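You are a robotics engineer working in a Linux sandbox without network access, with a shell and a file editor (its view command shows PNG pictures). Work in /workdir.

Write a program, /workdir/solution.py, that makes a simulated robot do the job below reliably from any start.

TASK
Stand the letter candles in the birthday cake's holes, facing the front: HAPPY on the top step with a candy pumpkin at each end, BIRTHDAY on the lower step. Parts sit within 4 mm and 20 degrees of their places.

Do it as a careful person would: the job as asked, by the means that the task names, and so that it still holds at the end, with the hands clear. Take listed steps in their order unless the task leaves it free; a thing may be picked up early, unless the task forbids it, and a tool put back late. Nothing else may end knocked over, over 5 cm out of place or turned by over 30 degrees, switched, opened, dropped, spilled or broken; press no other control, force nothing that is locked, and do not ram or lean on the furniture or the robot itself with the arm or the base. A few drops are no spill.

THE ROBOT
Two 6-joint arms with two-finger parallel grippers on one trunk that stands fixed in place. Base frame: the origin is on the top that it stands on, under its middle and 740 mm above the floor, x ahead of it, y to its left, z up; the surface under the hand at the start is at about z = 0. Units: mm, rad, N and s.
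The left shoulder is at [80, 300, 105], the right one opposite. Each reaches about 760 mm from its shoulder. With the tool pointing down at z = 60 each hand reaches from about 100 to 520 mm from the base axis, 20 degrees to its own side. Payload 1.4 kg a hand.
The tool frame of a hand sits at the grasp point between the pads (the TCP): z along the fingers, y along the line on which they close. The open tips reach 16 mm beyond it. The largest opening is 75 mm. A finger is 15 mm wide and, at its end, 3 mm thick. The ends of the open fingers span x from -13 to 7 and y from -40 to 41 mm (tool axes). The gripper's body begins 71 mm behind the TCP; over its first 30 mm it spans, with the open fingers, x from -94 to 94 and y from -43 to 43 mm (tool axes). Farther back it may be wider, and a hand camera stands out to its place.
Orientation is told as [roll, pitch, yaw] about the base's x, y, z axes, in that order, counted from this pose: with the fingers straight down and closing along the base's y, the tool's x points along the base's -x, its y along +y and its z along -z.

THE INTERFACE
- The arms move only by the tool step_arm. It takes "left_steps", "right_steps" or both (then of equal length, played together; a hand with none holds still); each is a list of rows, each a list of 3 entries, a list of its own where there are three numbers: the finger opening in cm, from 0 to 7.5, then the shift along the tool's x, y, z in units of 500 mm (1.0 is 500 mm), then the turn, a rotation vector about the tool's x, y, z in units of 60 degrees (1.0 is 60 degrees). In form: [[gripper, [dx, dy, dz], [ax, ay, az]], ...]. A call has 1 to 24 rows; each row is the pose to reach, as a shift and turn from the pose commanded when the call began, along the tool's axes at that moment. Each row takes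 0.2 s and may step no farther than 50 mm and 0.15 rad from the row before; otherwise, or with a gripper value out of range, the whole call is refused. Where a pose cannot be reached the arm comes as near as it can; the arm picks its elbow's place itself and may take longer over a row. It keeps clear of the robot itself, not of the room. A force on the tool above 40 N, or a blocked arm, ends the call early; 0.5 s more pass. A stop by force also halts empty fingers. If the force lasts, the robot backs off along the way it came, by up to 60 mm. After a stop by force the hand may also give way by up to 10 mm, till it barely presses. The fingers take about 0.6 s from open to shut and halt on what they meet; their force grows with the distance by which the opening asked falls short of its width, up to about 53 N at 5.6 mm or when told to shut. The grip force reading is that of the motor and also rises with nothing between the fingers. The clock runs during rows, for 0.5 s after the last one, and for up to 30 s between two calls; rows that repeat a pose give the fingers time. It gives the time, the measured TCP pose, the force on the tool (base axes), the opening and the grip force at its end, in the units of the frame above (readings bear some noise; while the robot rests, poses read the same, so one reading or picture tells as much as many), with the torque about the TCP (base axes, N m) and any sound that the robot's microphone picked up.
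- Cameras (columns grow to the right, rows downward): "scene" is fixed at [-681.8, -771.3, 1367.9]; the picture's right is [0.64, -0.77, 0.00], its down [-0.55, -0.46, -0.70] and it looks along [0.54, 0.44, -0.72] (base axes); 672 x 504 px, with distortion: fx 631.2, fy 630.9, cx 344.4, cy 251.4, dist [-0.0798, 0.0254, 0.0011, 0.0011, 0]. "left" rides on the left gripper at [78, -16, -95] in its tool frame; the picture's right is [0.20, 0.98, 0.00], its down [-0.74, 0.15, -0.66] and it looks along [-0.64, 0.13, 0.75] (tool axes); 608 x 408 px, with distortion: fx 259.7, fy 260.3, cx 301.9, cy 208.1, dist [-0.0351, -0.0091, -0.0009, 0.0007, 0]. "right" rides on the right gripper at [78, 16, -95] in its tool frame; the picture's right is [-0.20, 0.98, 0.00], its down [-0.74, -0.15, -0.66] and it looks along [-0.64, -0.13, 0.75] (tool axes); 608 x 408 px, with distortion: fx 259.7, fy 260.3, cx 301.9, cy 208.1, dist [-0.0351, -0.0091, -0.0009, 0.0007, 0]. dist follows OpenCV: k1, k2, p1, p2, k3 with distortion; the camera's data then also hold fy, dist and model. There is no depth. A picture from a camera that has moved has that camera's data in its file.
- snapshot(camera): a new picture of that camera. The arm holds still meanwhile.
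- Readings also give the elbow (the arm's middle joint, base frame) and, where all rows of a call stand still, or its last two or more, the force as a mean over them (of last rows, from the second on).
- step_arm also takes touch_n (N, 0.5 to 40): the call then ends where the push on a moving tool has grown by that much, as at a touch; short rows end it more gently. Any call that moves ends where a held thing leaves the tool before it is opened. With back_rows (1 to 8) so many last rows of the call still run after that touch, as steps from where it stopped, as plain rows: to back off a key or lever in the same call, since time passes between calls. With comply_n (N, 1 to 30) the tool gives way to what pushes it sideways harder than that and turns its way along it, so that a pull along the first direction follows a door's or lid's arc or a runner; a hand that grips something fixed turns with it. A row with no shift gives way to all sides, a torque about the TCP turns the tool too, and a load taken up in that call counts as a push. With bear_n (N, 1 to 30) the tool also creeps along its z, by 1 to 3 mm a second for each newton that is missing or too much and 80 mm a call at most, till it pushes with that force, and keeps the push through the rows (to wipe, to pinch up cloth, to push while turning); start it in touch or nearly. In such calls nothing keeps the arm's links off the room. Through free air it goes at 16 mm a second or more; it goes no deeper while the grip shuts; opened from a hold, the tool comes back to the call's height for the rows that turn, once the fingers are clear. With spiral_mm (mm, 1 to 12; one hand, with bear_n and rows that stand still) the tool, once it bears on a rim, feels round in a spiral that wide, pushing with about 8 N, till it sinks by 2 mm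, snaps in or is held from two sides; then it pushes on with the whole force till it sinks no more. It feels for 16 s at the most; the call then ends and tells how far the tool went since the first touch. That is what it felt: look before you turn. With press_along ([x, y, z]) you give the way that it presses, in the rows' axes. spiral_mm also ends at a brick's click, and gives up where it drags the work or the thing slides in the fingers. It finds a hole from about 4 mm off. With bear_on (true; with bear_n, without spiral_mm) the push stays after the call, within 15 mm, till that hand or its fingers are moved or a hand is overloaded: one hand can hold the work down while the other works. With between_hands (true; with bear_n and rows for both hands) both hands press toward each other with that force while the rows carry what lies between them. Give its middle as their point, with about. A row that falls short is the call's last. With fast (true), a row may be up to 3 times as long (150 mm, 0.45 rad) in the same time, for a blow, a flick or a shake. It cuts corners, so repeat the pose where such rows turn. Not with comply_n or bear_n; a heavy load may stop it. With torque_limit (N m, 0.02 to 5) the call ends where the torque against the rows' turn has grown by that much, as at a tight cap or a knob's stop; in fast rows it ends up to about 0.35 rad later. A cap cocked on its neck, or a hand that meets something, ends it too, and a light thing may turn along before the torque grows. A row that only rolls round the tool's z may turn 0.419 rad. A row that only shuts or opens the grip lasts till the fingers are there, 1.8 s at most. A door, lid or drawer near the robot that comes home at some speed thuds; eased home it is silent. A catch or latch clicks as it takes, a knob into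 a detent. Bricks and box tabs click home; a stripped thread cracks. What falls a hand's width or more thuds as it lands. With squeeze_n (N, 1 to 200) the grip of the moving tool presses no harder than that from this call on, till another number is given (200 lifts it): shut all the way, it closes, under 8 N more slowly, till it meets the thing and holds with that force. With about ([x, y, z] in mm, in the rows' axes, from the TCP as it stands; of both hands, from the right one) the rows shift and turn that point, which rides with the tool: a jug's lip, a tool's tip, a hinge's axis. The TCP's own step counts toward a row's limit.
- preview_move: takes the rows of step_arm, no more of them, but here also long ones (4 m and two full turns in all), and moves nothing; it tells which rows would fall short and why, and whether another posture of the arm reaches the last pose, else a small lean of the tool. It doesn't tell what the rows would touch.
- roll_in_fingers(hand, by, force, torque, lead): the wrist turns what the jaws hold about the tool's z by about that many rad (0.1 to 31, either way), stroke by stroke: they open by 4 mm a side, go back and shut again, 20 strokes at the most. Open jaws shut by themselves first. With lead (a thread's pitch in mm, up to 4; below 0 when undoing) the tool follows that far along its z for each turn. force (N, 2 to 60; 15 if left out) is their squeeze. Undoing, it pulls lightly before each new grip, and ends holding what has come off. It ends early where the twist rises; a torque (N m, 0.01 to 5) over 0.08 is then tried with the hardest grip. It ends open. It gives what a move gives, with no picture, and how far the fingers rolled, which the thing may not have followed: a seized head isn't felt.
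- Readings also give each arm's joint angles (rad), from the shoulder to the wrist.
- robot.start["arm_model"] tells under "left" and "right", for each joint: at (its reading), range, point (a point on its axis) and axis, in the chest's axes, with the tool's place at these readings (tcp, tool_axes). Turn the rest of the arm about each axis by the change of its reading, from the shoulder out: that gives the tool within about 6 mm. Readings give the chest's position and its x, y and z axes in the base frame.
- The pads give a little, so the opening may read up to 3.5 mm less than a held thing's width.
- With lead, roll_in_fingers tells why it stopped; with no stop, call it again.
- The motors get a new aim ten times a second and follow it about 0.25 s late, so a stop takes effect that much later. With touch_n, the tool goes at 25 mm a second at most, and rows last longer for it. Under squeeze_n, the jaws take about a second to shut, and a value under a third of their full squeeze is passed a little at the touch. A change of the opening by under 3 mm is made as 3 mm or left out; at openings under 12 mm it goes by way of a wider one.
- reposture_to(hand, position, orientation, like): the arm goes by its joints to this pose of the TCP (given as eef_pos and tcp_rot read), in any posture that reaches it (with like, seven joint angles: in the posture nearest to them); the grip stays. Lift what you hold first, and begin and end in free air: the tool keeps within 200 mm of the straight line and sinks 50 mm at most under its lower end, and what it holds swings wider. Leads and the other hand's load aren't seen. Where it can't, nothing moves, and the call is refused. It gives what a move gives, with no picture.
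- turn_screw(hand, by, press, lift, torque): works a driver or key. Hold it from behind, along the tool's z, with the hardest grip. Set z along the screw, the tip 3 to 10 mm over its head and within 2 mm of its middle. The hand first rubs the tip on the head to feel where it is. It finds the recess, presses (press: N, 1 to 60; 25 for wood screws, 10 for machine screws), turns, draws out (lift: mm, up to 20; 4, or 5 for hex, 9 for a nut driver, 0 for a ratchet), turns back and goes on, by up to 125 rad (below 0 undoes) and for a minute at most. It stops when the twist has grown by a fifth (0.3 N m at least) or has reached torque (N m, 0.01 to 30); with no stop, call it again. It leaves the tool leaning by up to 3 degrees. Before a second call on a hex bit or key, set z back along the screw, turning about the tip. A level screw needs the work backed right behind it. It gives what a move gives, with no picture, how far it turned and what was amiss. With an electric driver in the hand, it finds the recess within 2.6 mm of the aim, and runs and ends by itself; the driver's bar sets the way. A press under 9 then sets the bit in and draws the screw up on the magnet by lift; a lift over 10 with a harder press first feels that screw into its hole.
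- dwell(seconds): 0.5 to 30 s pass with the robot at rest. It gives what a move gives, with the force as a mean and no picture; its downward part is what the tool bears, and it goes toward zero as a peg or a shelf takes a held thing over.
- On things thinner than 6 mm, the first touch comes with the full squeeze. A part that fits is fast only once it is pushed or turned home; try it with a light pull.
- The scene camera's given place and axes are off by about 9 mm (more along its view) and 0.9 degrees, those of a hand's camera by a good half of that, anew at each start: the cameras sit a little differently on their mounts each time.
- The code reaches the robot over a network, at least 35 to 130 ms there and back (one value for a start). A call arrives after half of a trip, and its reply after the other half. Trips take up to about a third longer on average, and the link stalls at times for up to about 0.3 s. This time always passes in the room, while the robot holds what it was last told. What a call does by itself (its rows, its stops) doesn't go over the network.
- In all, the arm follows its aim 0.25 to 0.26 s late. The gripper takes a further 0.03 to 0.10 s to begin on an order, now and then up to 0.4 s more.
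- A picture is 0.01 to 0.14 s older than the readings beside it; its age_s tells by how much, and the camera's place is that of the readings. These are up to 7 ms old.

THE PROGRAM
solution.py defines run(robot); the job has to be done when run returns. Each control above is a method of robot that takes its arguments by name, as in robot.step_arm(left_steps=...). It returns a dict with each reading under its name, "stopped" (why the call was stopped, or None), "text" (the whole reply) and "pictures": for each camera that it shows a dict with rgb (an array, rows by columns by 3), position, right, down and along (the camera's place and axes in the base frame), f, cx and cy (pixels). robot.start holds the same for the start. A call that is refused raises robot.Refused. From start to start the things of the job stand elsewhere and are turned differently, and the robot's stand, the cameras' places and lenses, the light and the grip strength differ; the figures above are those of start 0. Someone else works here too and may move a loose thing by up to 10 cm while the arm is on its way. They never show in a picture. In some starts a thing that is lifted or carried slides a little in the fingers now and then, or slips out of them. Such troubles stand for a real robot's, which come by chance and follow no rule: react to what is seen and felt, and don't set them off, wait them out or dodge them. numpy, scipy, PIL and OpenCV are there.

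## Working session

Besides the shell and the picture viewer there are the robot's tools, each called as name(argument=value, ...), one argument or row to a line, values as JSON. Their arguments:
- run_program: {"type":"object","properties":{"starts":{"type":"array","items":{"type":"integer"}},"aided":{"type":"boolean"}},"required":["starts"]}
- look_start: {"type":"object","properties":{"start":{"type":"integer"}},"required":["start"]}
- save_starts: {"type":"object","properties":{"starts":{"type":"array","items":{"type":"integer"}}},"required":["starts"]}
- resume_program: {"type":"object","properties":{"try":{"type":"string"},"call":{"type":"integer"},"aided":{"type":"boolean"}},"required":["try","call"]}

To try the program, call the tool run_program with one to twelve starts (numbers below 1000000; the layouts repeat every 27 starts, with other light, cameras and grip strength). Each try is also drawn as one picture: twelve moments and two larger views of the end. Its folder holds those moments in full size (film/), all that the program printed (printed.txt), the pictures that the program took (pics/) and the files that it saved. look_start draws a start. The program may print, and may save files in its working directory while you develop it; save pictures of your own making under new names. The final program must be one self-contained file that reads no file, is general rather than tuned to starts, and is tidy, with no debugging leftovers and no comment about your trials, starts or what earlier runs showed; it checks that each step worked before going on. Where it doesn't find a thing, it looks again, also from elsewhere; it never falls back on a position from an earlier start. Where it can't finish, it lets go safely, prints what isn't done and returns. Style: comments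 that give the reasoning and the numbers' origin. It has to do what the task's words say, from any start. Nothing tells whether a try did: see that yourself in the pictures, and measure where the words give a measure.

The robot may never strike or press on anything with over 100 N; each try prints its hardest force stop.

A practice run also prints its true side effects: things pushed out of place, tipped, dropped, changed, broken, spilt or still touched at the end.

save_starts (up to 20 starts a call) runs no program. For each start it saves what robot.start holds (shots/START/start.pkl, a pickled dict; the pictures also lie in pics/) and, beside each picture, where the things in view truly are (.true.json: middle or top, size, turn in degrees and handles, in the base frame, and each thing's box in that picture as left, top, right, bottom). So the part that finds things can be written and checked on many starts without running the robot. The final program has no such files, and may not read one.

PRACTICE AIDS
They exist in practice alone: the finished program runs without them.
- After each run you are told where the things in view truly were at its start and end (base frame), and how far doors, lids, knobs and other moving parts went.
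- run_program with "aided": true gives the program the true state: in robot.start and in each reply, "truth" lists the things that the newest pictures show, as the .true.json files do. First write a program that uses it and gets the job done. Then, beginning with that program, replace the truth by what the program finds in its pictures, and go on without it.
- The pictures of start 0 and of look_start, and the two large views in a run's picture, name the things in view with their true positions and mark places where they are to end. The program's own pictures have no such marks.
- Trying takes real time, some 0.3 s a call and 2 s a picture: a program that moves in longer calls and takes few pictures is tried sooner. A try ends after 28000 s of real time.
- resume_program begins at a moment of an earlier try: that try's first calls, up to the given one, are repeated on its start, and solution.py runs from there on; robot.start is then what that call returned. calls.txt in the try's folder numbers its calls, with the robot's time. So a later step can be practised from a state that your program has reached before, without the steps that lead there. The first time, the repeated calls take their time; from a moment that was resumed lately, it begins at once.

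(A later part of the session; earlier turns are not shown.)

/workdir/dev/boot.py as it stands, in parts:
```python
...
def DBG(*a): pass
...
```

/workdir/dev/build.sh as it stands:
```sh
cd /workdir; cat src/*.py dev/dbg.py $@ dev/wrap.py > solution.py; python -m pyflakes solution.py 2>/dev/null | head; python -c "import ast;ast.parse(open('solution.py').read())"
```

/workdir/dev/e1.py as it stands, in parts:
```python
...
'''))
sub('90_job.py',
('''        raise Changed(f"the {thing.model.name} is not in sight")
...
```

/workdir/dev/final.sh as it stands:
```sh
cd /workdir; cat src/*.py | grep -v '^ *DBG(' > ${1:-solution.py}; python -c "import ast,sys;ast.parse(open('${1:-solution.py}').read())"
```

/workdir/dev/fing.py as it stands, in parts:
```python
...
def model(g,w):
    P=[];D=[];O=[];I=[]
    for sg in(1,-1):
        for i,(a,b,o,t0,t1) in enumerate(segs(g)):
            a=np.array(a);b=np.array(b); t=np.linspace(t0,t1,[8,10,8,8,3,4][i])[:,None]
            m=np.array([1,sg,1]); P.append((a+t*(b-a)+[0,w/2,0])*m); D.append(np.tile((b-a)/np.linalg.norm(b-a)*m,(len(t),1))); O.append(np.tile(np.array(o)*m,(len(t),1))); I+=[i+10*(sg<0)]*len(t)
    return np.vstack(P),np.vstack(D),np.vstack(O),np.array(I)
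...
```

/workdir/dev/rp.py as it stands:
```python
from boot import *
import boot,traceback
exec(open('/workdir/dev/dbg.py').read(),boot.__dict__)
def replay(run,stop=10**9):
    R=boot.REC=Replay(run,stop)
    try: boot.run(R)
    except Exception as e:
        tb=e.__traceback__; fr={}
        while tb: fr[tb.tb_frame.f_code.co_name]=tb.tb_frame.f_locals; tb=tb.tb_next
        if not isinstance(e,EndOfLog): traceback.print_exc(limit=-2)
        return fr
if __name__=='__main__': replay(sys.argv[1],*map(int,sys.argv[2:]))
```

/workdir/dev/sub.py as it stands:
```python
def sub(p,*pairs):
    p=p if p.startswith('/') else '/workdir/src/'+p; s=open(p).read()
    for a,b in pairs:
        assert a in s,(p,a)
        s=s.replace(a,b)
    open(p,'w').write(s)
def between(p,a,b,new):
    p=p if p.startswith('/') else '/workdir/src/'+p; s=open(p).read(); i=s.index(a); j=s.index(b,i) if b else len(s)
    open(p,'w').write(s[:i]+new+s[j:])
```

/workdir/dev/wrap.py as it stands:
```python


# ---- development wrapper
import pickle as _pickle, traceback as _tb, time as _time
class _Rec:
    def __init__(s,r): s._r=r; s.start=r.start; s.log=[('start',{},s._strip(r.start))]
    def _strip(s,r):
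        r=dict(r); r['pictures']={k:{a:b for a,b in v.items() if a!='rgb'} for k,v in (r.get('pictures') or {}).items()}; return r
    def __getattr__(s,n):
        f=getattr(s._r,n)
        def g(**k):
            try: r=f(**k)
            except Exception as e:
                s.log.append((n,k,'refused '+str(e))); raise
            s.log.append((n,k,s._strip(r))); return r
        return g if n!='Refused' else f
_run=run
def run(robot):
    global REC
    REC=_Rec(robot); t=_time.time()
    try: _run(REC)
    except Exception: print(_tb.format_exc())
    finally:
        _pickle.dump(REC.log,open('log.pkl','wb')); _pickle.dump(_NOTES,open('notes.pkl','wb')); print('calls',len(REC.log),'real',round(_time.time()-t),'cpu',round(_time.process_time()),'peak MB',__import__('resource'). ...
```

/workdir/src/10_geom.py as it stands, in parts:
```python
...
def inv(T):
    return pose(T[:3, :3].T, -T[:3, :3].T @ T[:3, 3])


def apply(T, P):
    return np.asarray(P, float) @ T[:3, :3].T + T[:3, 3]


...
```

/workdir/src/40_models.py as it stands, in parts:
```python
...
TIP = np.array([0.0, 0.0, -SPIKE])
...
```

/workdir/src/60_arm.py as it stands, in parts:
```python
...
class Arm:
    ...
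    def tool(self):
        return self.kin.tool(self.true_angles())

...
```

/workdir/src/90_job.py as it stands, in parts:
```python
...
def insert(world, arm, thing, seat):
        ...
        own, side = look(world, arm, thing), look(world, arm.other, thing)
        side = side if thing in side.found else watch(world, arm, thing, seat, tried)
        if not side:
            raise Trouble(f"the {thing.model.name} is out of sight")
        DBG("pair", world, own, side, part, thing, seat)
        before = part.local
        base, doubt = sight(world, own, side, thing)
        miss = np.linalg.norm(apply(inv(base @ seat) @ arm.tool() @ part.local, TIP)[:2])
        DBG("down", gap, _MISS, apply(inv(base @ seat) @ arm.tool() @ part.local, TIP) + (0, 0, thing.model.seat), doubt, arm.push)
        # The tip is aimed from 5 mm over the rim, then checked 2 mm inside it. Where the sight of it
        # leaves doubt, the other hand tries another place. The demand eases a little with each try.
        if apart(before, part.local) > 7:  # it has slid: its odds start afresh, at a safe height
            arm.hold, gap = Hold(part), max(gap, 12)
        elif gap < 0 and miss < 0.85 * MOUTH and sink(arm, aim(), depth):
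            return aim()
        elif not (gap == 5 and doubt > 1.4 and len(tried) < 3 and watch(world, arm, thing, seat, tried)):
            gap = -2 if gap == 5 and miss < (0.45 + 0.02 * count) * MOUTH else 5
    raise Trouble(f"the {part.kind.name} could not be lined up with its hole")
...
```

```bash
cd /workdir/dev; python - <<'E'
from sub import *
sub('90_job.py',
 ('''        DBG("down", gap, _MISS, apply(inv(base @ seat) @ arm.tool() @ part.local, TIP) + (0, 0, thing.model.seat), doubt, arm.push)
''','''        DBG("down", gap, _MISS, apply(inv(base @ seat) @ arm.tool() @ part.local, TIP) + (0, 0, thing.model.seat), doubt, arm.push)
'''))
E
cd /workdir; sh dev/final.sh /tmp/f.py; awk 'length>120{print FILENAME": "FNR}' /tmp/f.py; cd dev; (timeout 560 python rp.py 027_start136 300 2>&1 | tail -32 | cut -c1-150 > /tmp/a.txt) & (timeout 560 python rp.py 027_start154 135 2>&1 | tail -14 | cut -c1-150 > /tmp/b.txt); wait; cat /tmp/a.txt; echo; cat /tmp/b.txt
```

```text
[224] sink 6 0.8
[225] sink 3 2.8
[231] look right cake:67/76@380,30,-85
    confirm A 81/85 [-0.4 -0.1  0.5] [ 0.2 -2.6  2.2]
[231] MOVE hole 3 P cost 28.3 left tilt 26 cake [  0.  42. 108.] 0
[234] look left block:42/46@367,377,104
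    confirm P 108/113 [ 0.  -0.3  1.2] [1.1 0.6 2.7]
[239] look left block:38/38@367,377,104 cake:83/116@380,30,-85
    confirm P 94/102 [ 0.3  0.6 -0.6] [-0.4  0.1  0.1]
[245]  closed width 8.6 miss [-0.5  0.2 -0.8] y 0.7
[256] look left cake:70/73@380,30,-85 block:43/55@400,-304,97
[257] watch 228.1263800294171 [ 248.7 -115.7  101.5]
[258] look right 
[259] watch 215.71712072791757 [ 281.2 -130.2  122.4]
[260] look right cake:100/123@379,30,-85
[269] look left cake:46/47@379,30,-85
[270] look right cake:99/124@379,30,-86
      hold turn 2.5 shift [ 1.4 16.2] left [ 0.1 -3.3] [270] h22 steer [-0.1 -0.4 -0.4] tip [4.4 2.2 5.2] doubt 0.7 F 0.1
Trying again: the left arm was stopped: stopped in row 10 (left hand): the held thing left the tool; the commanded pose is now the measured one
[277] look left block:74/81@370,361,98
[280] look right block:79/86@400,-304,97
[283] look left cake:74/95@380,30,-86
[285] look left block:93/102@370,363,98
[288] look right block:83/90@400,-304,97
[290] look right cake:124/148@380,29,-86
[292] look right block:77/94@370,362,98
[295] look right block:65/77@400,-304,97
[298] look left cake:154/161@380,30,-86
parts B5/-179 A2/2 D6/-174 Y3/-162 R2/-162 A0/171 pumpkinNone/105 H1/3 pumpkin4/60 P1/175 T7/-172 I0/173 H2/174 Y3/-167 places 4
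left [ 0.5 -0.3 -1.3  1.2  0.4 -0.8] [-0.3 -2.1  9.2] [-0.1  0.3 -0.   0.5  0.9  0.4]
right [ 1.5 -0.  -1.6 -0.3 -2.2 -0.7] [ 0.9 -0.8 -5.6] [-0.3 -0.3  0.1  0.5  0.8  0.5]
[298] MOVE hole 3 P cost 22.5 right tilt 20 cake [ 68.  42. 108.] -60

[86] look left block:39/39@392,312,104 cake:82/104@324,-19,-84
    confirm A 89/89 [ 0.9  0.3 -0.4] [ 0.8 -0.2  3.5]
[91] look left block:32/32@392,312,104
    confirm A 74/75 [ 0.2  0.  -0.7] [-0.4  0.9 -1.4]
[99]  closed width 8.5 miss [ 0.1 -0.1 -0. ] y 0.4
[109] look left cake:81/88@324,-19,-84
[110] watch 229.5070883825605 [ 187.1 -128.4  100.8]
[111] look right cake:61/71@324,-18,-84
[117] look left cake:61/61@324,-18,-84
[118] look right cake:64/72@324,-18,-84
      hold turn -0.5 shift [-0.2 -1.4] left [-0.3  0.6] [118] h22 steer [-0.5  0.1  1.5] tip [-0.   1.7 22.4] doubt 0.3 F 3.6
[123] look left cake:54/55@324,-18,-84
[124] look right 
[126] watch 249.9328391956899 [154.1 -66.1 217.2]
```

```bash
cd /workdir; sh dev/build.sh; sh dev/final.sh /workdir/dev/final_candidate.py
```

```text
(no output)
```

run_program(
  starts=[163,173,181,141,142,153,155,156,157,158],
)

```text
start 163: the program ran to its end; ended at 1988 s after 1229 calls; force stops 0; side effects: none; picture: runs/028_start163/film.png
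truly, at the start (base frame, mm): birthday cake middle [380.0, 25.0, 52.0], turned -86.0 degrees; candy pumpkin middle [403.0, 349.0, 30.0], turned 42.0 degrees; letter h candle middle [352.0, -284.0, 37.0], turned -93.0 degrees; letter a candle middle [313.0, 444.0, 37.0], turned -74.0 degrees; letter p candle middle [438.0, -331.0, 37.0], turned -88.0 degrees; letter p candle middle [350.0, 280.0, 37.0], turned -67.0 degrees; letter y candle middle [426.0, -220.0, 37.0], turned -77.0 degrees; candy pumpkin middle [364.0, -395.0, 31.0], turned -93.0 degrees; letter b candle middle [338.0, 335.0, 37.0], turned -74.0 degrees; letter i candle middle [444.0, -387.0, 37.0], turned -88.0 degrees; letter r candle middle [404.0, 407.0, 37.0], turned -67.0 degrees; letter t candle middle [347.0, -228.0, 37.0], turned -77.0 degrees; letter h candle middle [432.0, -276.0, 37.0], turned -93.0 degrees; letter d candle middle [326.0, 389.0, 37.0], turned -74.0 degrees; letter a candle middle [428.0, 298.0, 37.0], turned -81.0 degrees; letter y candle middle [391.0, 462.0, 37.0], turned -67.0 degrees
truly, at the end (base frame, mm): birthday cake middle [380.0, 25.0, 52.0], turned -86.0 degrees; candy pumpkin middle [384.0, 333.0, 30.0], turned 57.0 degrees; letter h candle middle [417.0, 97.0, 117.0], turned -86.0 degrees; letter a candle middle [341.0, -61.0, 71.0], turned -86.0 degrees; letter p candle middle [423.0, -4.0, 117.0], turned -86.0 degrees; letter p candle middle [421.0, 30.0, 117.0], turned -86.0 degrees; letter y candle middle [426.0, -41.0, 117.0], turned -86.0 degrees; candy pumpkin middle [415.0, 129.0, 111.0], turned 23.0 degrees; letter b candle middle [328.0, 143.0, 71.0], turned -86.0 degrees; letter i candle middle [331.0, 109.0, 71.0], turned -87.0 degrees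; letter r candle middle [332.0, 74.0, 71.0], turned -86.0 degrees; letter t candle middle [334.0, 39.0, 71.0], turned -87.0 degrees; letter h candle middle [337.0, 5.0, 71.0], turned -87.0 degrees; letter d candle middle [339.0, -27.0, 71.0], turned -86.0 degrees; letter a candle middle [419.0, 63.0, 117.0], turned -86.0 degrees; letter y candle middle [344.0, -97.0, 71.0], turned -86.0 degrees

start 173: the program ran to its end; ended at 2142 s after 1360 calls; force stops 0; side effects: none; picture: runs/028_start173/film.png
truly, at the start (base frame, mm): birthday cake middle [278.0, 11.0, 52.0], turned -18.0 degrees; candy pumpkin middle [426.0, 335.0, 31.0], turned -91.0 degrees; letter h candle middle [364.0, -266.0, 37.0], turned -97.0 degrees; letter a candle middle [363.0, 457.0, 37.0], turned -95.0 degrees; letter p candle middle [445.0, -320.0, 37.0], turned -92.0 degrees; letter p candle middle [338.0, 291.0, 37.0], turned -88.0 degrees; letter y candle middle [442.0, -208.0, 37.0], turned -81.0 degrees; candy pumpkin middle [367.0, -378.0, 31.0], turned -97.0 degrees; letter b candle middle [347.0, 347.0, 37.0], turned -95.0 degrees; letter i candle middle [447.0, -376.0, 37.0], turned -92.0 degrees; letter r candle middle [434.0, 390.0, 37.0], turned -88.0 degrees; letter t candle middle [362.0, -210.0, 37.0], turned -81.0 degrees; letter h candle middle [444.0, -264.0, 37.0], turned -97.0 degrees; letter d candle middle [355.0, 402.0, 37.0], turned -95.0 degrees; letter a candle middle [417.0, 279.0, 37.0], turned -102.0 degrees; letter y candle middle [442.0, 446.0, 37.0], turned -88.0 degrees
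truly, at the end (base frame, mm): birthday cake middle [278.0, 11.0, 52.0], turned -18.0 degrees; candy pumpkin middle [389.0, 19.0, 111.0], turned 139.0 degrees; letter h candle middle [225.0, 72.0, 117.0], turned -18.0 degrees; letter a candle middle [260.0, 62.0, 117.0], turned -18.0 degrees; letter p candle middle [290.0, 53.0, 117.0], turned -20.0 degrees; letter p candle middle [322.0, 41.0, 117.0], turned -18.0 degrees; letter y candle middle [377.0, -68.0, 71.0], turned -18.0 degrees; candy pumpkin middle [194.0, 84.0, 111.0], turned 78.0 degrees; letter b candle middle [151.0, 8.0, 71.0], turned -19.0 degrees; letter i candle middle [184.0, -6.0, 71.0], turned -19.0 degrees; letter r candle middle [214.0, -15.0, 71.0], turned -18.0 degrees; letter t candle middle [250.0, -26.0, 71.0], turned -19.0 degrees; letter h candle middle [282.0, -37.0, 71.0], turned -18.0 degrees; letter d candle middle [312.0, -46.0, 71.0], turned -18.0 degrees; letter a candle middle [344.0, -58.0, 71.0], turned -18.0 degrees; letter y candle middle [354.0, 30.0, 117.0], turned -18.0 degrees

start 181: the program ran to its end; ended at 1573 s after 1035 calls; force stops 0; side effects: none; picture: runs/028_start181/film.png
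truly, at the start (base frame, mm): birthday cake middle [319.0, -20.0, 52.0], turned -85.0 degrees; candy pumpkin middle [436.0, 292.0, 31.0], turned -70.0 degrees; letter h candle middle [358.0, -322.0, 37.0], turned -133.0 degrees; letter a candle middle [333.0, 383.0, 37.0], turned -74.0 degrees; letter p candle middle [393.0, -413.0, 37.0], turned -128.0 degrees; letter p candle middle [370.0, 219.0, 37.0], turned -67.0 degrees; letter y candle middle [456.0, -320.0, 37.0], turned -117.0 degrees; candy pumpkin middle [295.0, -414.0, 31.0], turned -133.0 degrees; letter b candle middle [358.0, 274.0, 37.0], turned -74.0 degrees; letter i candle middle [362.0, -459.0, 37.0], turned -128.0 degrees; letter r candle middle [423.0, 346.0, 37.0], turned -67.0 degrees; letter t candle middle [390.0, -275.0, 37.0], turned -117.0 degrees; letter h candle middle [424.0, -367.0, 37.0], turned -133.0 degrees; letter d candle middle [345.0, 328.0, 37.0], turned -74.0 degrees; letter a candle middle [448.0, 237.0, 37.0], turned -81.0 degrees; letter y candle middle [411.0, 401.0, 37.0], turned -67.0 degrees
truly, at the end (base frame, mm): birthday cake middle [319.0, -20.0, 52.0], turned -85.0 degrees; candy pumpkin middle [351.0, 84.0, 111.0], turned -47.0 degrees; letter h candle middle [356.0, 54.0, 117.0], turned -86.0 degrees; letter a candle middle [357.0, 16.0, 117.0], turned -85.0 degrees; letter p candle middle [363.0, -48.0, 117.0], turned -85.0 degrees; letter p candle middle [360.0, -14.0, 117.0], turned -85.0 degrees; letter y candle middle [368.0, -85.0, 117.0], turned -74.0 degrees; candy pumpkin middle [370.0, -116.0, 111.0], turned 11.0 degrees; letter b candle middle [265.0, 97.0, 71.0], turned -85.0 degrees; letter i candle middle [269.0, 61.0, 71.0], turned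 -85.0 degrees; letter r candle middle [269.0, 29.0, 71.0], turned -85.0 degrees; letter t candle middle [274.0, -8.0, 71.0], turned -88.0 degrees; letter h candle middle [276.0, -42.0, 71.0], turned -85.0 degrees; letter d candle middle [279.0, -73.0, 71.0], turned -85.0 degrees; letter a candle middle [282.0, -110.0, 71.0], turned -85.0 degrees; letter y candle middle [285.0, -141.0, 71.0], turned -85.0 degrees

start 141: the program ran to its end; ended at 2825 s after 1769 calls; force stops 0; side effects: none; picture: runs/028_start141/film.png
truly, at the start (base frame, mm): birthday cake middle [367.0, -82.0, 52.0], turned -88.0 degrees; candy pumpkin middle [430.0, 259.0, 31.0], turned -65.0 degrees; letter h candle middle [378.0, -385.0, 37.0], turned -99.0 degrees; letter a candle middle [320.0, 341.0, 37.0], turned -69.0 degrees; letter p candle middle [458.0, -441.0, 37.0], turned -94.0 degrees; letter p candle middle [371.0, 181.0, 37.0], turned -62.0 degrees; letter y candle middle [458.0, -329.0, 37.0], turned -83.0 degrees; candy pumpkin middle [378.0, -497.0, 31.0], turned -99.0 degrees; letter b candle middle [354.0, 235.0, 37.0], turned -69.0 degrees; letter i candle middle [458.0, -497.0, 37.0], turned -94.0 degrees; letter r candle middle [413.0, 312.0, 37.0], turned -62.0 degrees; letter t candle middle [378.0, -329.0, 37.0], turned -83.0 degrees; letter h candle middle [458.0, -385.0, 37.0], turned -99.0 degrees; letter d candle middle [337.0, 288.0, 37.0], turned -69.0 degrees; letter a candle middle [447.0, 206.0, 37.0], turned -76.0 degrees; letter y candle middle [396.0, 366.0, 37.0], turned -62.0 degrees
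truly, at the end (base frame, mm): birthday cake middle [366.0, -82.0, 51.0], turned -88.0 degrees; candy pumpkin middle [404.0, 20.0, 107.0], turned -69.0 degrees; letter h candle middle [409.0, -13.0, 113.0], turned -89.0 degrees; letter a candle middle [407.0, -47.0, 113.0], turned -88.0 degrees; letter p candle middle [407.0, -79.0, 113.0], turned -82.0 degrees; letter p candle middle [408.0, -113.0, 113.0], turned -81.0 degrees; letter y candle middle [326.0, -202.0, 69.0], turned -88.0 degrees; candy pumpkin middle [411.0, -182.0, 107.0], turned 21.0 degrees; letter b candle middle [320.0, 37.0, 69.0], turned -89.0 degrees; letter i candle middle [319.0, 0.0, 69.0], turned -91.0 degrees; letter r candle middle [320.0, -31.0, 69.0], turned -85.0 degrees; letter t candle middle [320.0, -67.0, 69.0], turned -88.0 degrees; letter h candle middle [322.0, -99.0, 69.0], turned -88.0 degrees; letter d candle middle [325.0, -133.0, 69.0], turned -88.0 degrees; letter a candle middle [314.0, -163.0, 60.0], turned 53.0 degrees; letter y candle middle [413.0, -149.0, 113.0], turned -87.0 degrees

start 142: the program ran to its end; ended at 1683 s after 1127 calls; force stops 0; side effects: none; picture: runs/028_start142/film.png
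truly, at the start (base frame, mm): birthday cake middle [343.0, -14.0, 52.0], turned 179.0 degrees; candy pumpkin middle [441.0, 284.0, 31.0], turned -83.0 degrees; letter h candle middle [327.0, -300.0, 37.0], turned -118.0 degrees; letter a candle middle [360.0, 396.0, 37.0], turned -87.0 degrees; letter p candle middle [384.0, -379.0, 37.0], turned -113.0 degrees; letter p candle middle [361.0, 228.0, 37.0], turned -80.0 degrees; letter y candle middle [421.0, -274.0, 37.0], turned -102.0 degrees; candy pumpkin middle [290.0, -406.0, 31.0], turned -118.0 degrees; letter b candle middle [361.0, 284.0, 37.0], turned -87.0 degrees; letter i candle middle [366.0, -432.0, 37.0], turned -113.0 degrees; letter r candle middle [441.0, 340.0, 37.0], turned -80.0 degrees; letter t candle middle [345.0, -247.0, 37.0], turned -102.0 degrees; letter h candle middle [402.0, -326.0, 37.0], turned -118.0 degrees; letter d candle middle [361.0, 340.0, 37.0], turned -87.0 degrees; letter a candle middle [441.0, 228.0, 37.0], turned -94.0 degrees; letter y candle middle [440.0, 396.0, 37.0], turned -80.0 degrees
truly, at the end (base frame, mm): birthday cake middle [343.0, -14.0, 52.0], turned 179.0 degrees; candy pumpkin middle [241.0, -54.0, 111.0], turned -82.0 degrees; letter h candle middle [409.0, -56.0, 117.0], turned 179.0 degrees; letter a candle middle [260.0, 32.0, 71.0], turned 180.0 degrees; letter p candle middle [344.0, -55.0, 117.0], turned 179.0 degrees; letter p candle middle [310.0, -55.0, 117.0], turned 179.0 degrees; letter y candle middle [226.0, 31.0, 71.0], turned 179.0 degrees; candy pumpkin middle [444.0, -58.0, 111.0], turned -71.0 degrees; letter b candle middle [464.0, 29.0, 71.0], turned 179.0 degrees; letter i candle middle [429.0, 29.0, 71.0], turned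 179.0 degrees; letter r candle middle [396.0, 29.0, 71.0], turned 180.0 degrees; letter t candle middle [359.0, 30.0, 71.0], turned 179.0 degrees; letter h candle middle [328.0, 30.0, 71.0], turned 179.0 degrees; letter d candle middle [294.0, 31.0, 71.0], turned 180.0 degrees; letter a candle middle [377.0, -56.0, 117.0], turned 179.0 degrees; letter y candle middle [275.0, -55.0, 117.0], turned 179.0 degrees

start 153: the program ran to its end; ended at 1044 s after 537 calls; force stops 0; side effects: none; picture: runs/028_start153/film.png
truly, at the start (base frame, mm): birthday cake middle [223.0, -14.0, 52.0], turned -90.0 degrees; candy pumpkin middle [315.0, 300.0, 31.0], turned -79.0 degrees; letter h candle middle [206.0, -305.0, 37.0], turned -102.0 degrees; letter p candle middle [282.0, -366.0, 37.0], turned -97.0 degrees; letter p candle middle [238.0, 240.0, 37.0], turned -76.0 degrees; letter y candle middle [289.0, -254.0, 37.0], turned -86.0 degrees; candy pumpkin middle [199.0, -417.0, 31.0], turned -102.0 degrees; letter b candle middle [235.0, 296.0, 37.0], turned -83.0 degrees; letter i candle middle [279.0, -422.0, 37.0], turned -97.0 degrees; letter r candle middle [311.0, 356.0, 37.0], turned -76.0 degrees; letter t candle middle [209.0, -249.0, 37.0], turned -86.0 degrees; letter h candle middle [286.0, -310.0, 37.0], turned -102.0 degrees; letter d candle middle [232.0, 351.0, 37.0], turned -83.0 degrees; letter a candle middle [318.0, 245.0, 37.0], turned -90.0 degrees; letter y candle middle [308.0, 412.0, 37.0], turned -76.0 degrees; topper block middle [244.0, -336.0, 14.0], turned -93.0 degrees
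truly, at the end (base frame, mm): birthday cake middle [223.0, -14.0, 52.0], turned -90.0 degrees; candy pumpkin middle [315.0, 300.0, 31.0], turned -79.0 degrees; letter h candle middle [179.0, -32.0, 71.0], turned -91.0 degrees; letter a candle middle [228.0, 407.0, 37.0], turned -83.0 degrees; letter p candle middle [265.0, -12.0, 117.0], turned -91.0 degrees; letter p candle middle [238.0, 240.0, 37.0], turned -76.0 degrees; letter y candle middle [265.0, -80.0, 117.0], turned -90.0 degrees; candy pumpkin middle [264.0, 89.0, 111.0], turned 50.0 degrees; letter b candle middle [235.0, 296.0, 37.0], turned -83.0 degrees; letter i candle middle [179.0, 70.0, 71.0], turned -89.0 degrees; letter r candle middle [311.0, 356.0, 37.0], turned -76.0 degrees; letter t candle middle [178.0, 4.0, 71.0], turned -90.0 degrees; letter h candle middle [264.0, 54.0, 117.0], turned -90.0 degrees; letter d candle middle [232.0, 351.0, 37.0], turned -83.0 degrees; letter a candle middle [318.0, 245.0, 37.0], turned -90.0 degrees; letter y candle middle [308.0, 412.0, 37.0], turned -76.0 degrees

start 155: the program ran to its end; ended at 1670 s after 1006 calls; force stops 0; side effects: none; picture: runs/028_start155/film.png
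truly, at the start (base frame, mm): birthday cake middle [236.0, -22.0, 52.0], turned -174.0 degrees; candy pumpkin middle [347.0, 252.0, 31.0], turned -79.0 degrees; letter h candle middle [251.0, -380.0, 37.0], turned -108.0 degrees; letter a candle middle [260.0, 358.0, 37.0], turned -83.0 degrees; letter p candle middle [322.0, -447.0, 37.0], turned -103.0 degrees; letter p candle middle [271.0, 191.0, 37.0], turned -76.0 degrees; letter y candle middle [338.0, -336.0, 37.0], turned -92.0 degrees; candy pumpkin middle [234.0, -491.0, 31.0], turned -108.0 degrees; letter b candle middle [267.0, 247.0, 37.0], turned -83.0 degrees; letter i candle middle [313.0, -502.0, 37.0], turned -103.0 degrees; letter r candle middle [344.0, 307.0, 37.0], turned -76.0 degrees; letter t candle middle [259.0, -324.0, 37.0], turned -92.0 degrees; letter h candle middle [330.0, -392.0, 37.0], turned -108.0 degrees; letter d candle middle [264.0, 302.0, 37.0], turned -83.0 degrees; letter a candle middle [351.0, 196.0, 37.0], turned -90.0 degrees; letter y candle middle [340.0, 363.0, 37.0], turned -76.0 degrees
truly, at the end (base frame, mm): birthday cake middle [236.0, -22.0, 52.0], turned -174.0 degrees; candy pumpkin middle [139.0, -76.0, 110.0], turned -124.0 degrees; letter h candle middle [307.0, -57.0, 117.0], turned -172.0 degrees; letter a candle middle [277.0, -61.0, 117.0], turned -174.0 degrees; letter p candle middle [243.0, -63.0, 117.0], turned -171.0 degrees; letter p candle middle [209.0, -67.0, 117.0], turned -172.0 degrees; letter y candle middle [175.0, -71.0, 117.0], turned -175.0 degrees; candy pumpkin middle [342.0, -51.0, 110.0], turned -80.0 degrees; letter b candle middle [351.0, 36.0, 71.0], turned -173.0 degrees; letter i candle middle [315.0, 33.0, 71.0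], turned -173.0 degrees; letter r candle middle [284.0, 27.0, 71.0], turned -169.0 degrees; letter t candle middle [247.0, 24.0, 71.0], turned -173.0 degrees; letter h candle middle [214.0, 20.0, 71.0], turned -174.0 degrees; letter d candle middle [182.0, 16.0, 71.0], turned -173.0 degrees; letter a candle middle [147.0, 11.0, 71.0], turned -173.0 degrees; letter y candle middle [113.0, 7.0, 71.0], turned -173.0 degrees

start 156: the program ran to its end; ended at 2291 s after 1524 calls; force stops 0; side effects: none; picture: runs/028_start156/film.png
truly, at the start (base frame, mm): birthday cake middle [341.0, -122.0, 52.0], turned -91.0 degrees; candy pumpkin middle [426.0, 160.0, 31.0], turned -96.0 degrees; letter h candle middle [310.0, -451.0, 37.0], turned -79.0 degrees; letter a candle middle [374.0, 288.0, 37.0], turned -100.0 degrees; letter p candle middle [405.0, -476.0, 37.0], turned -74.0 degrees; letter p candle middle [335.0, 124.0, 37.0], turned -93.0 degrees; letter y candle middle [366.0, -371.0, 37.0], turned -63.0 degrees; candy pumpkin middle [349.0, -556.0, 31.0], turned -79.0 degrees; letter b candle middle [348.0, 179.0, 37.0], turned -100.0 degrees; letter i candle middle [424.0, -528.0, 37.0], turned -74.0 degrees; letter r candle middle [439.0, 215.0, 37.0], turned -93.0 degrees; letter t candle middle [291.0, -398.0, 37.0], turned -63.0 degrees; letter h candle middle [385.0, -423.0, 37.0], turned -79.0 degrees; letter d candle middle [361.0, 233.0, 37.0], turned -100.0 degrees; letter a candle middle [413.0, 106.0, 37.0], turned -107.0 degrees; letter y candle middle [452.0, 269.0, 37.0], turned -93.0 degrees
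truly, at the end (base frame, mm): birthday cake middle [341.0, -121.0, 52.0], turned -91.0 degrees; candy pumpkin middle [385.0, -19.0, 111.0], turned -82.0 degrees; letter h candle middle [385.0, -54.0, 117.0], turned -92.0 degrees; letter a candle middle [383.0, -87.0, 117.0], turned -91.0 degrees; letter p candle middle [383.0, -155.0, 117.0], turned -95.0 degrees; letter p candle middle [382.0, -121.0, 117.0], turned -91.0 degrees; letter y candle middle [294.0, -241.0, 71.0], turned -91.0 degrees; candy pumpkin middle [381.0, -224.0, 111.0], turned 18.0 degrees; letter b candle middle [299.0, 0.0, 71.0], turned -91.0 degrees; letter i candle middle [298.0, -37.0, 71.0], turned -92.0 degrees; letter r candle middle [299.0, -68.0, 71.0], turned -92.0 degrees; letter t candle middle [298.0, -103.0, 71.0], turned -92.0 degrees; letter h candle middle [297.0, -139.0, 71.0], turned -86.0 degrees; letter d candle middle [295.0, -170.0, 71.0], turned -92.0 degrees; letter a candle middle [294.0, -204.0, 71.0], turned -93.0 degrees; letter y candle middle [382.0, -189.0, 117.0], turned -95.0 degrees

start 157: the program ran to its end; ended at 1791 s after 1119 calls; force stops 0; side effects: none; picture: runs/028_start157/film.png
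truly, at the start (base frame, mm): birthday cake middle [289.0, -74.0, 52.0], turned -87.0 degrees; candy pumpkin middle [386.0, 228.0, 31.0], turned -93.0 degrees; letter h candle middle [303.0, -383.0, 37.0], turned -102.0 degrees; letter a candle middle [327.0, 352.0, 37.0], turned -97.0 degrees; letter p candle middle [379.0, -443.0, 37.0], turned -97.0 degrees; letter y candle middle [386.0, -331.0, 37.0], turned -86.0 degrees; candy pumpkin middle [296.0, -495.0, 31.0], turned -102.0 degrees; letter b candle middle [307.0, 242.0, 37.0], turned -97.0 degrees; letter i candle middle [376.0, -499.0, 37.0], turned -97.0 degrees; letter r candle middle [396.0, 283.0, 37.0], turned -90.0 degrees; letter t candle middle [306.0, -327.0, 37.0], turned -86.0 degrees; letter h candle middle [383.0, -387.0, 37.0], turned -102.0 degrees; letter d candle middle [317.0, 297.0, 37.0], turned -97.0 degrees; letter a candle middle [376.0, 173.0, 37.0], turned -104.0 degrees; letter y candle middle [406.0, 338.0, 37.0], turned -90.0 degrees; candle block middle [352.0, 263.0, 14.0], turned -100.0 degrees
truly, at the end (base frame, mm): birthday cake middle [289.0, -74.0, 52.0], turned -87.0 degrees; candy pumpkin middle [326.0, 29.0, 111.0], turned -79.0 degrees; letter h candle middle [246.0, -94.0, 71.0], turned -88.0 degrees; letter a candle middle [329.0, -36.0, 117.0], turned -87.0 degrees; letter p candle middle [332.0, -104.0, 117.0], turned -86.0 degrees; letter p candle middle [330.0, -70.0, 117.0], turned -87.0 degrees; letter y candle middle [250.0, -194.0, 71.0], turned -88.0 degrees; candy pumpkin middle [336.0, -175.0, 111.0], turned -36.0 degrees; letter b candle middle [239.0, 44.0, 71.0], turned -87.0 degrees; letter i candle middle [241.0, 10.0, 71.0], turned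 -87.0 degrees; letter r candle middle [242.0, -26.0, 71.0], turned -85.0 degrees; letter t candle middle [243.0, -58.0, 71.0], turned -88.0 degrees; letter h candle middle [327.0, -5.0, 117.0], turned -88.0 degrees; letter d candle middle [248.0, -126.0, 71.0], turned -87.0 degrees; letter a candle middle [248.0, -162.0, 71.0], turned -87.0 degrees; letter y candle middle [334.0, -139.0, 117.0], turned -88.0 degrees

start 158: the program ran to its end; ended at 1742 s after 1121 calls; force stops 0; side effects: none; picture: runs/028_start158/film.png
truly, at the start (base frame, mm): birthday cake middle [328.0, 91.0, 52.0], turned -89.0 degrees; candy pumpkin middle [449.0, 399.0, 31.0], turned -84.0 degrees; letter h candle middle [350.0, -198.0, 37.0], turned -112.0 degrees; letter a candle middle [371.0, 513.0, 37.0], turned -88.0 degrees; letter p candle middle [416.0, -271.0, 37.0], turned -107.0 degrees; letter p candle middle [368.0, 345.0, 37.0], turned -81.0 degrees; letter y candle middle [441.0, -162.0, 37.0], turned -96.0 degrees; candy pumpkin middle [325.0, -307.0, 31.0], turned -112.0 degrees; letter b candle middle [369.0, 401.0, 37.0], turned -88.0 degrees; letter i candle middle [403.0, -325.0, 37.0], turned -107.0 degrees; letter r candle middle [450.0, 455.0, 37.0], turned -81.0 degrees; letter t candle middle [363.0, -144.0, 37.0], turned -96.0 degrees; letter h candle middle [428.0, -216.0, 37.0], turned -112.0 degrees; letter d candle middle [370.0, 457.0, 37.0], turned -88.0 degrees; letter a candle middle [447.0, 343.0, 37.0], turned -95.0 degrees; letter y candle middle [451.0, 511.0, 37.0], turned -81.0 degrees
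truly, at the end (base frame, mm): birthday cake middle [328.0, 91.0, 52.0], turned -89.0 degrees; candy pumpkin middle [368.0, 193.0, 111.0], turned 98.0 degrees; letter h candle middle [368.0, 161.0, 117.0], turned -89.0 degrees; letter a candle middle [370.0, 126.0, 117.0], turned -89.0 degrees; letter p candle middle [371.0, 59.0, 117.0], turned -89.0 degrees; letter p candle middle [370.0, 93.0, 117.0], turned -89.0 degrees; letter y candle middle [372.0, 24.0, 117.0], turned -89.0 degrees; candy pumpkin middle [372.0, -10.0, 111.0], turned 21.0 degrees; letter b candle middle [283.0, 210.0, 71.0], turned -88.0 degrees; letter i candle middle [283.0, 175.0, 71.0], turned -81.0 degrees; letter r candle middle [283.0, 142.0, 71.0], turned -89.0 degrees; letter t candle middle [284.0, 105.0, 71.0], turned -89.0 degrees; letter h candle middle [285.0, 73.0, 71.0], turned -89.0 degrees; letter d candle middle [286.0, 40.0, 71.0], turned -88.0 degrees; letter a candle middle [285.0, 6.0, 71.0], turned -88.0 degrees; letter y candle middle [287.0, -31.0, 71.0], turned -89.0 degrees
```

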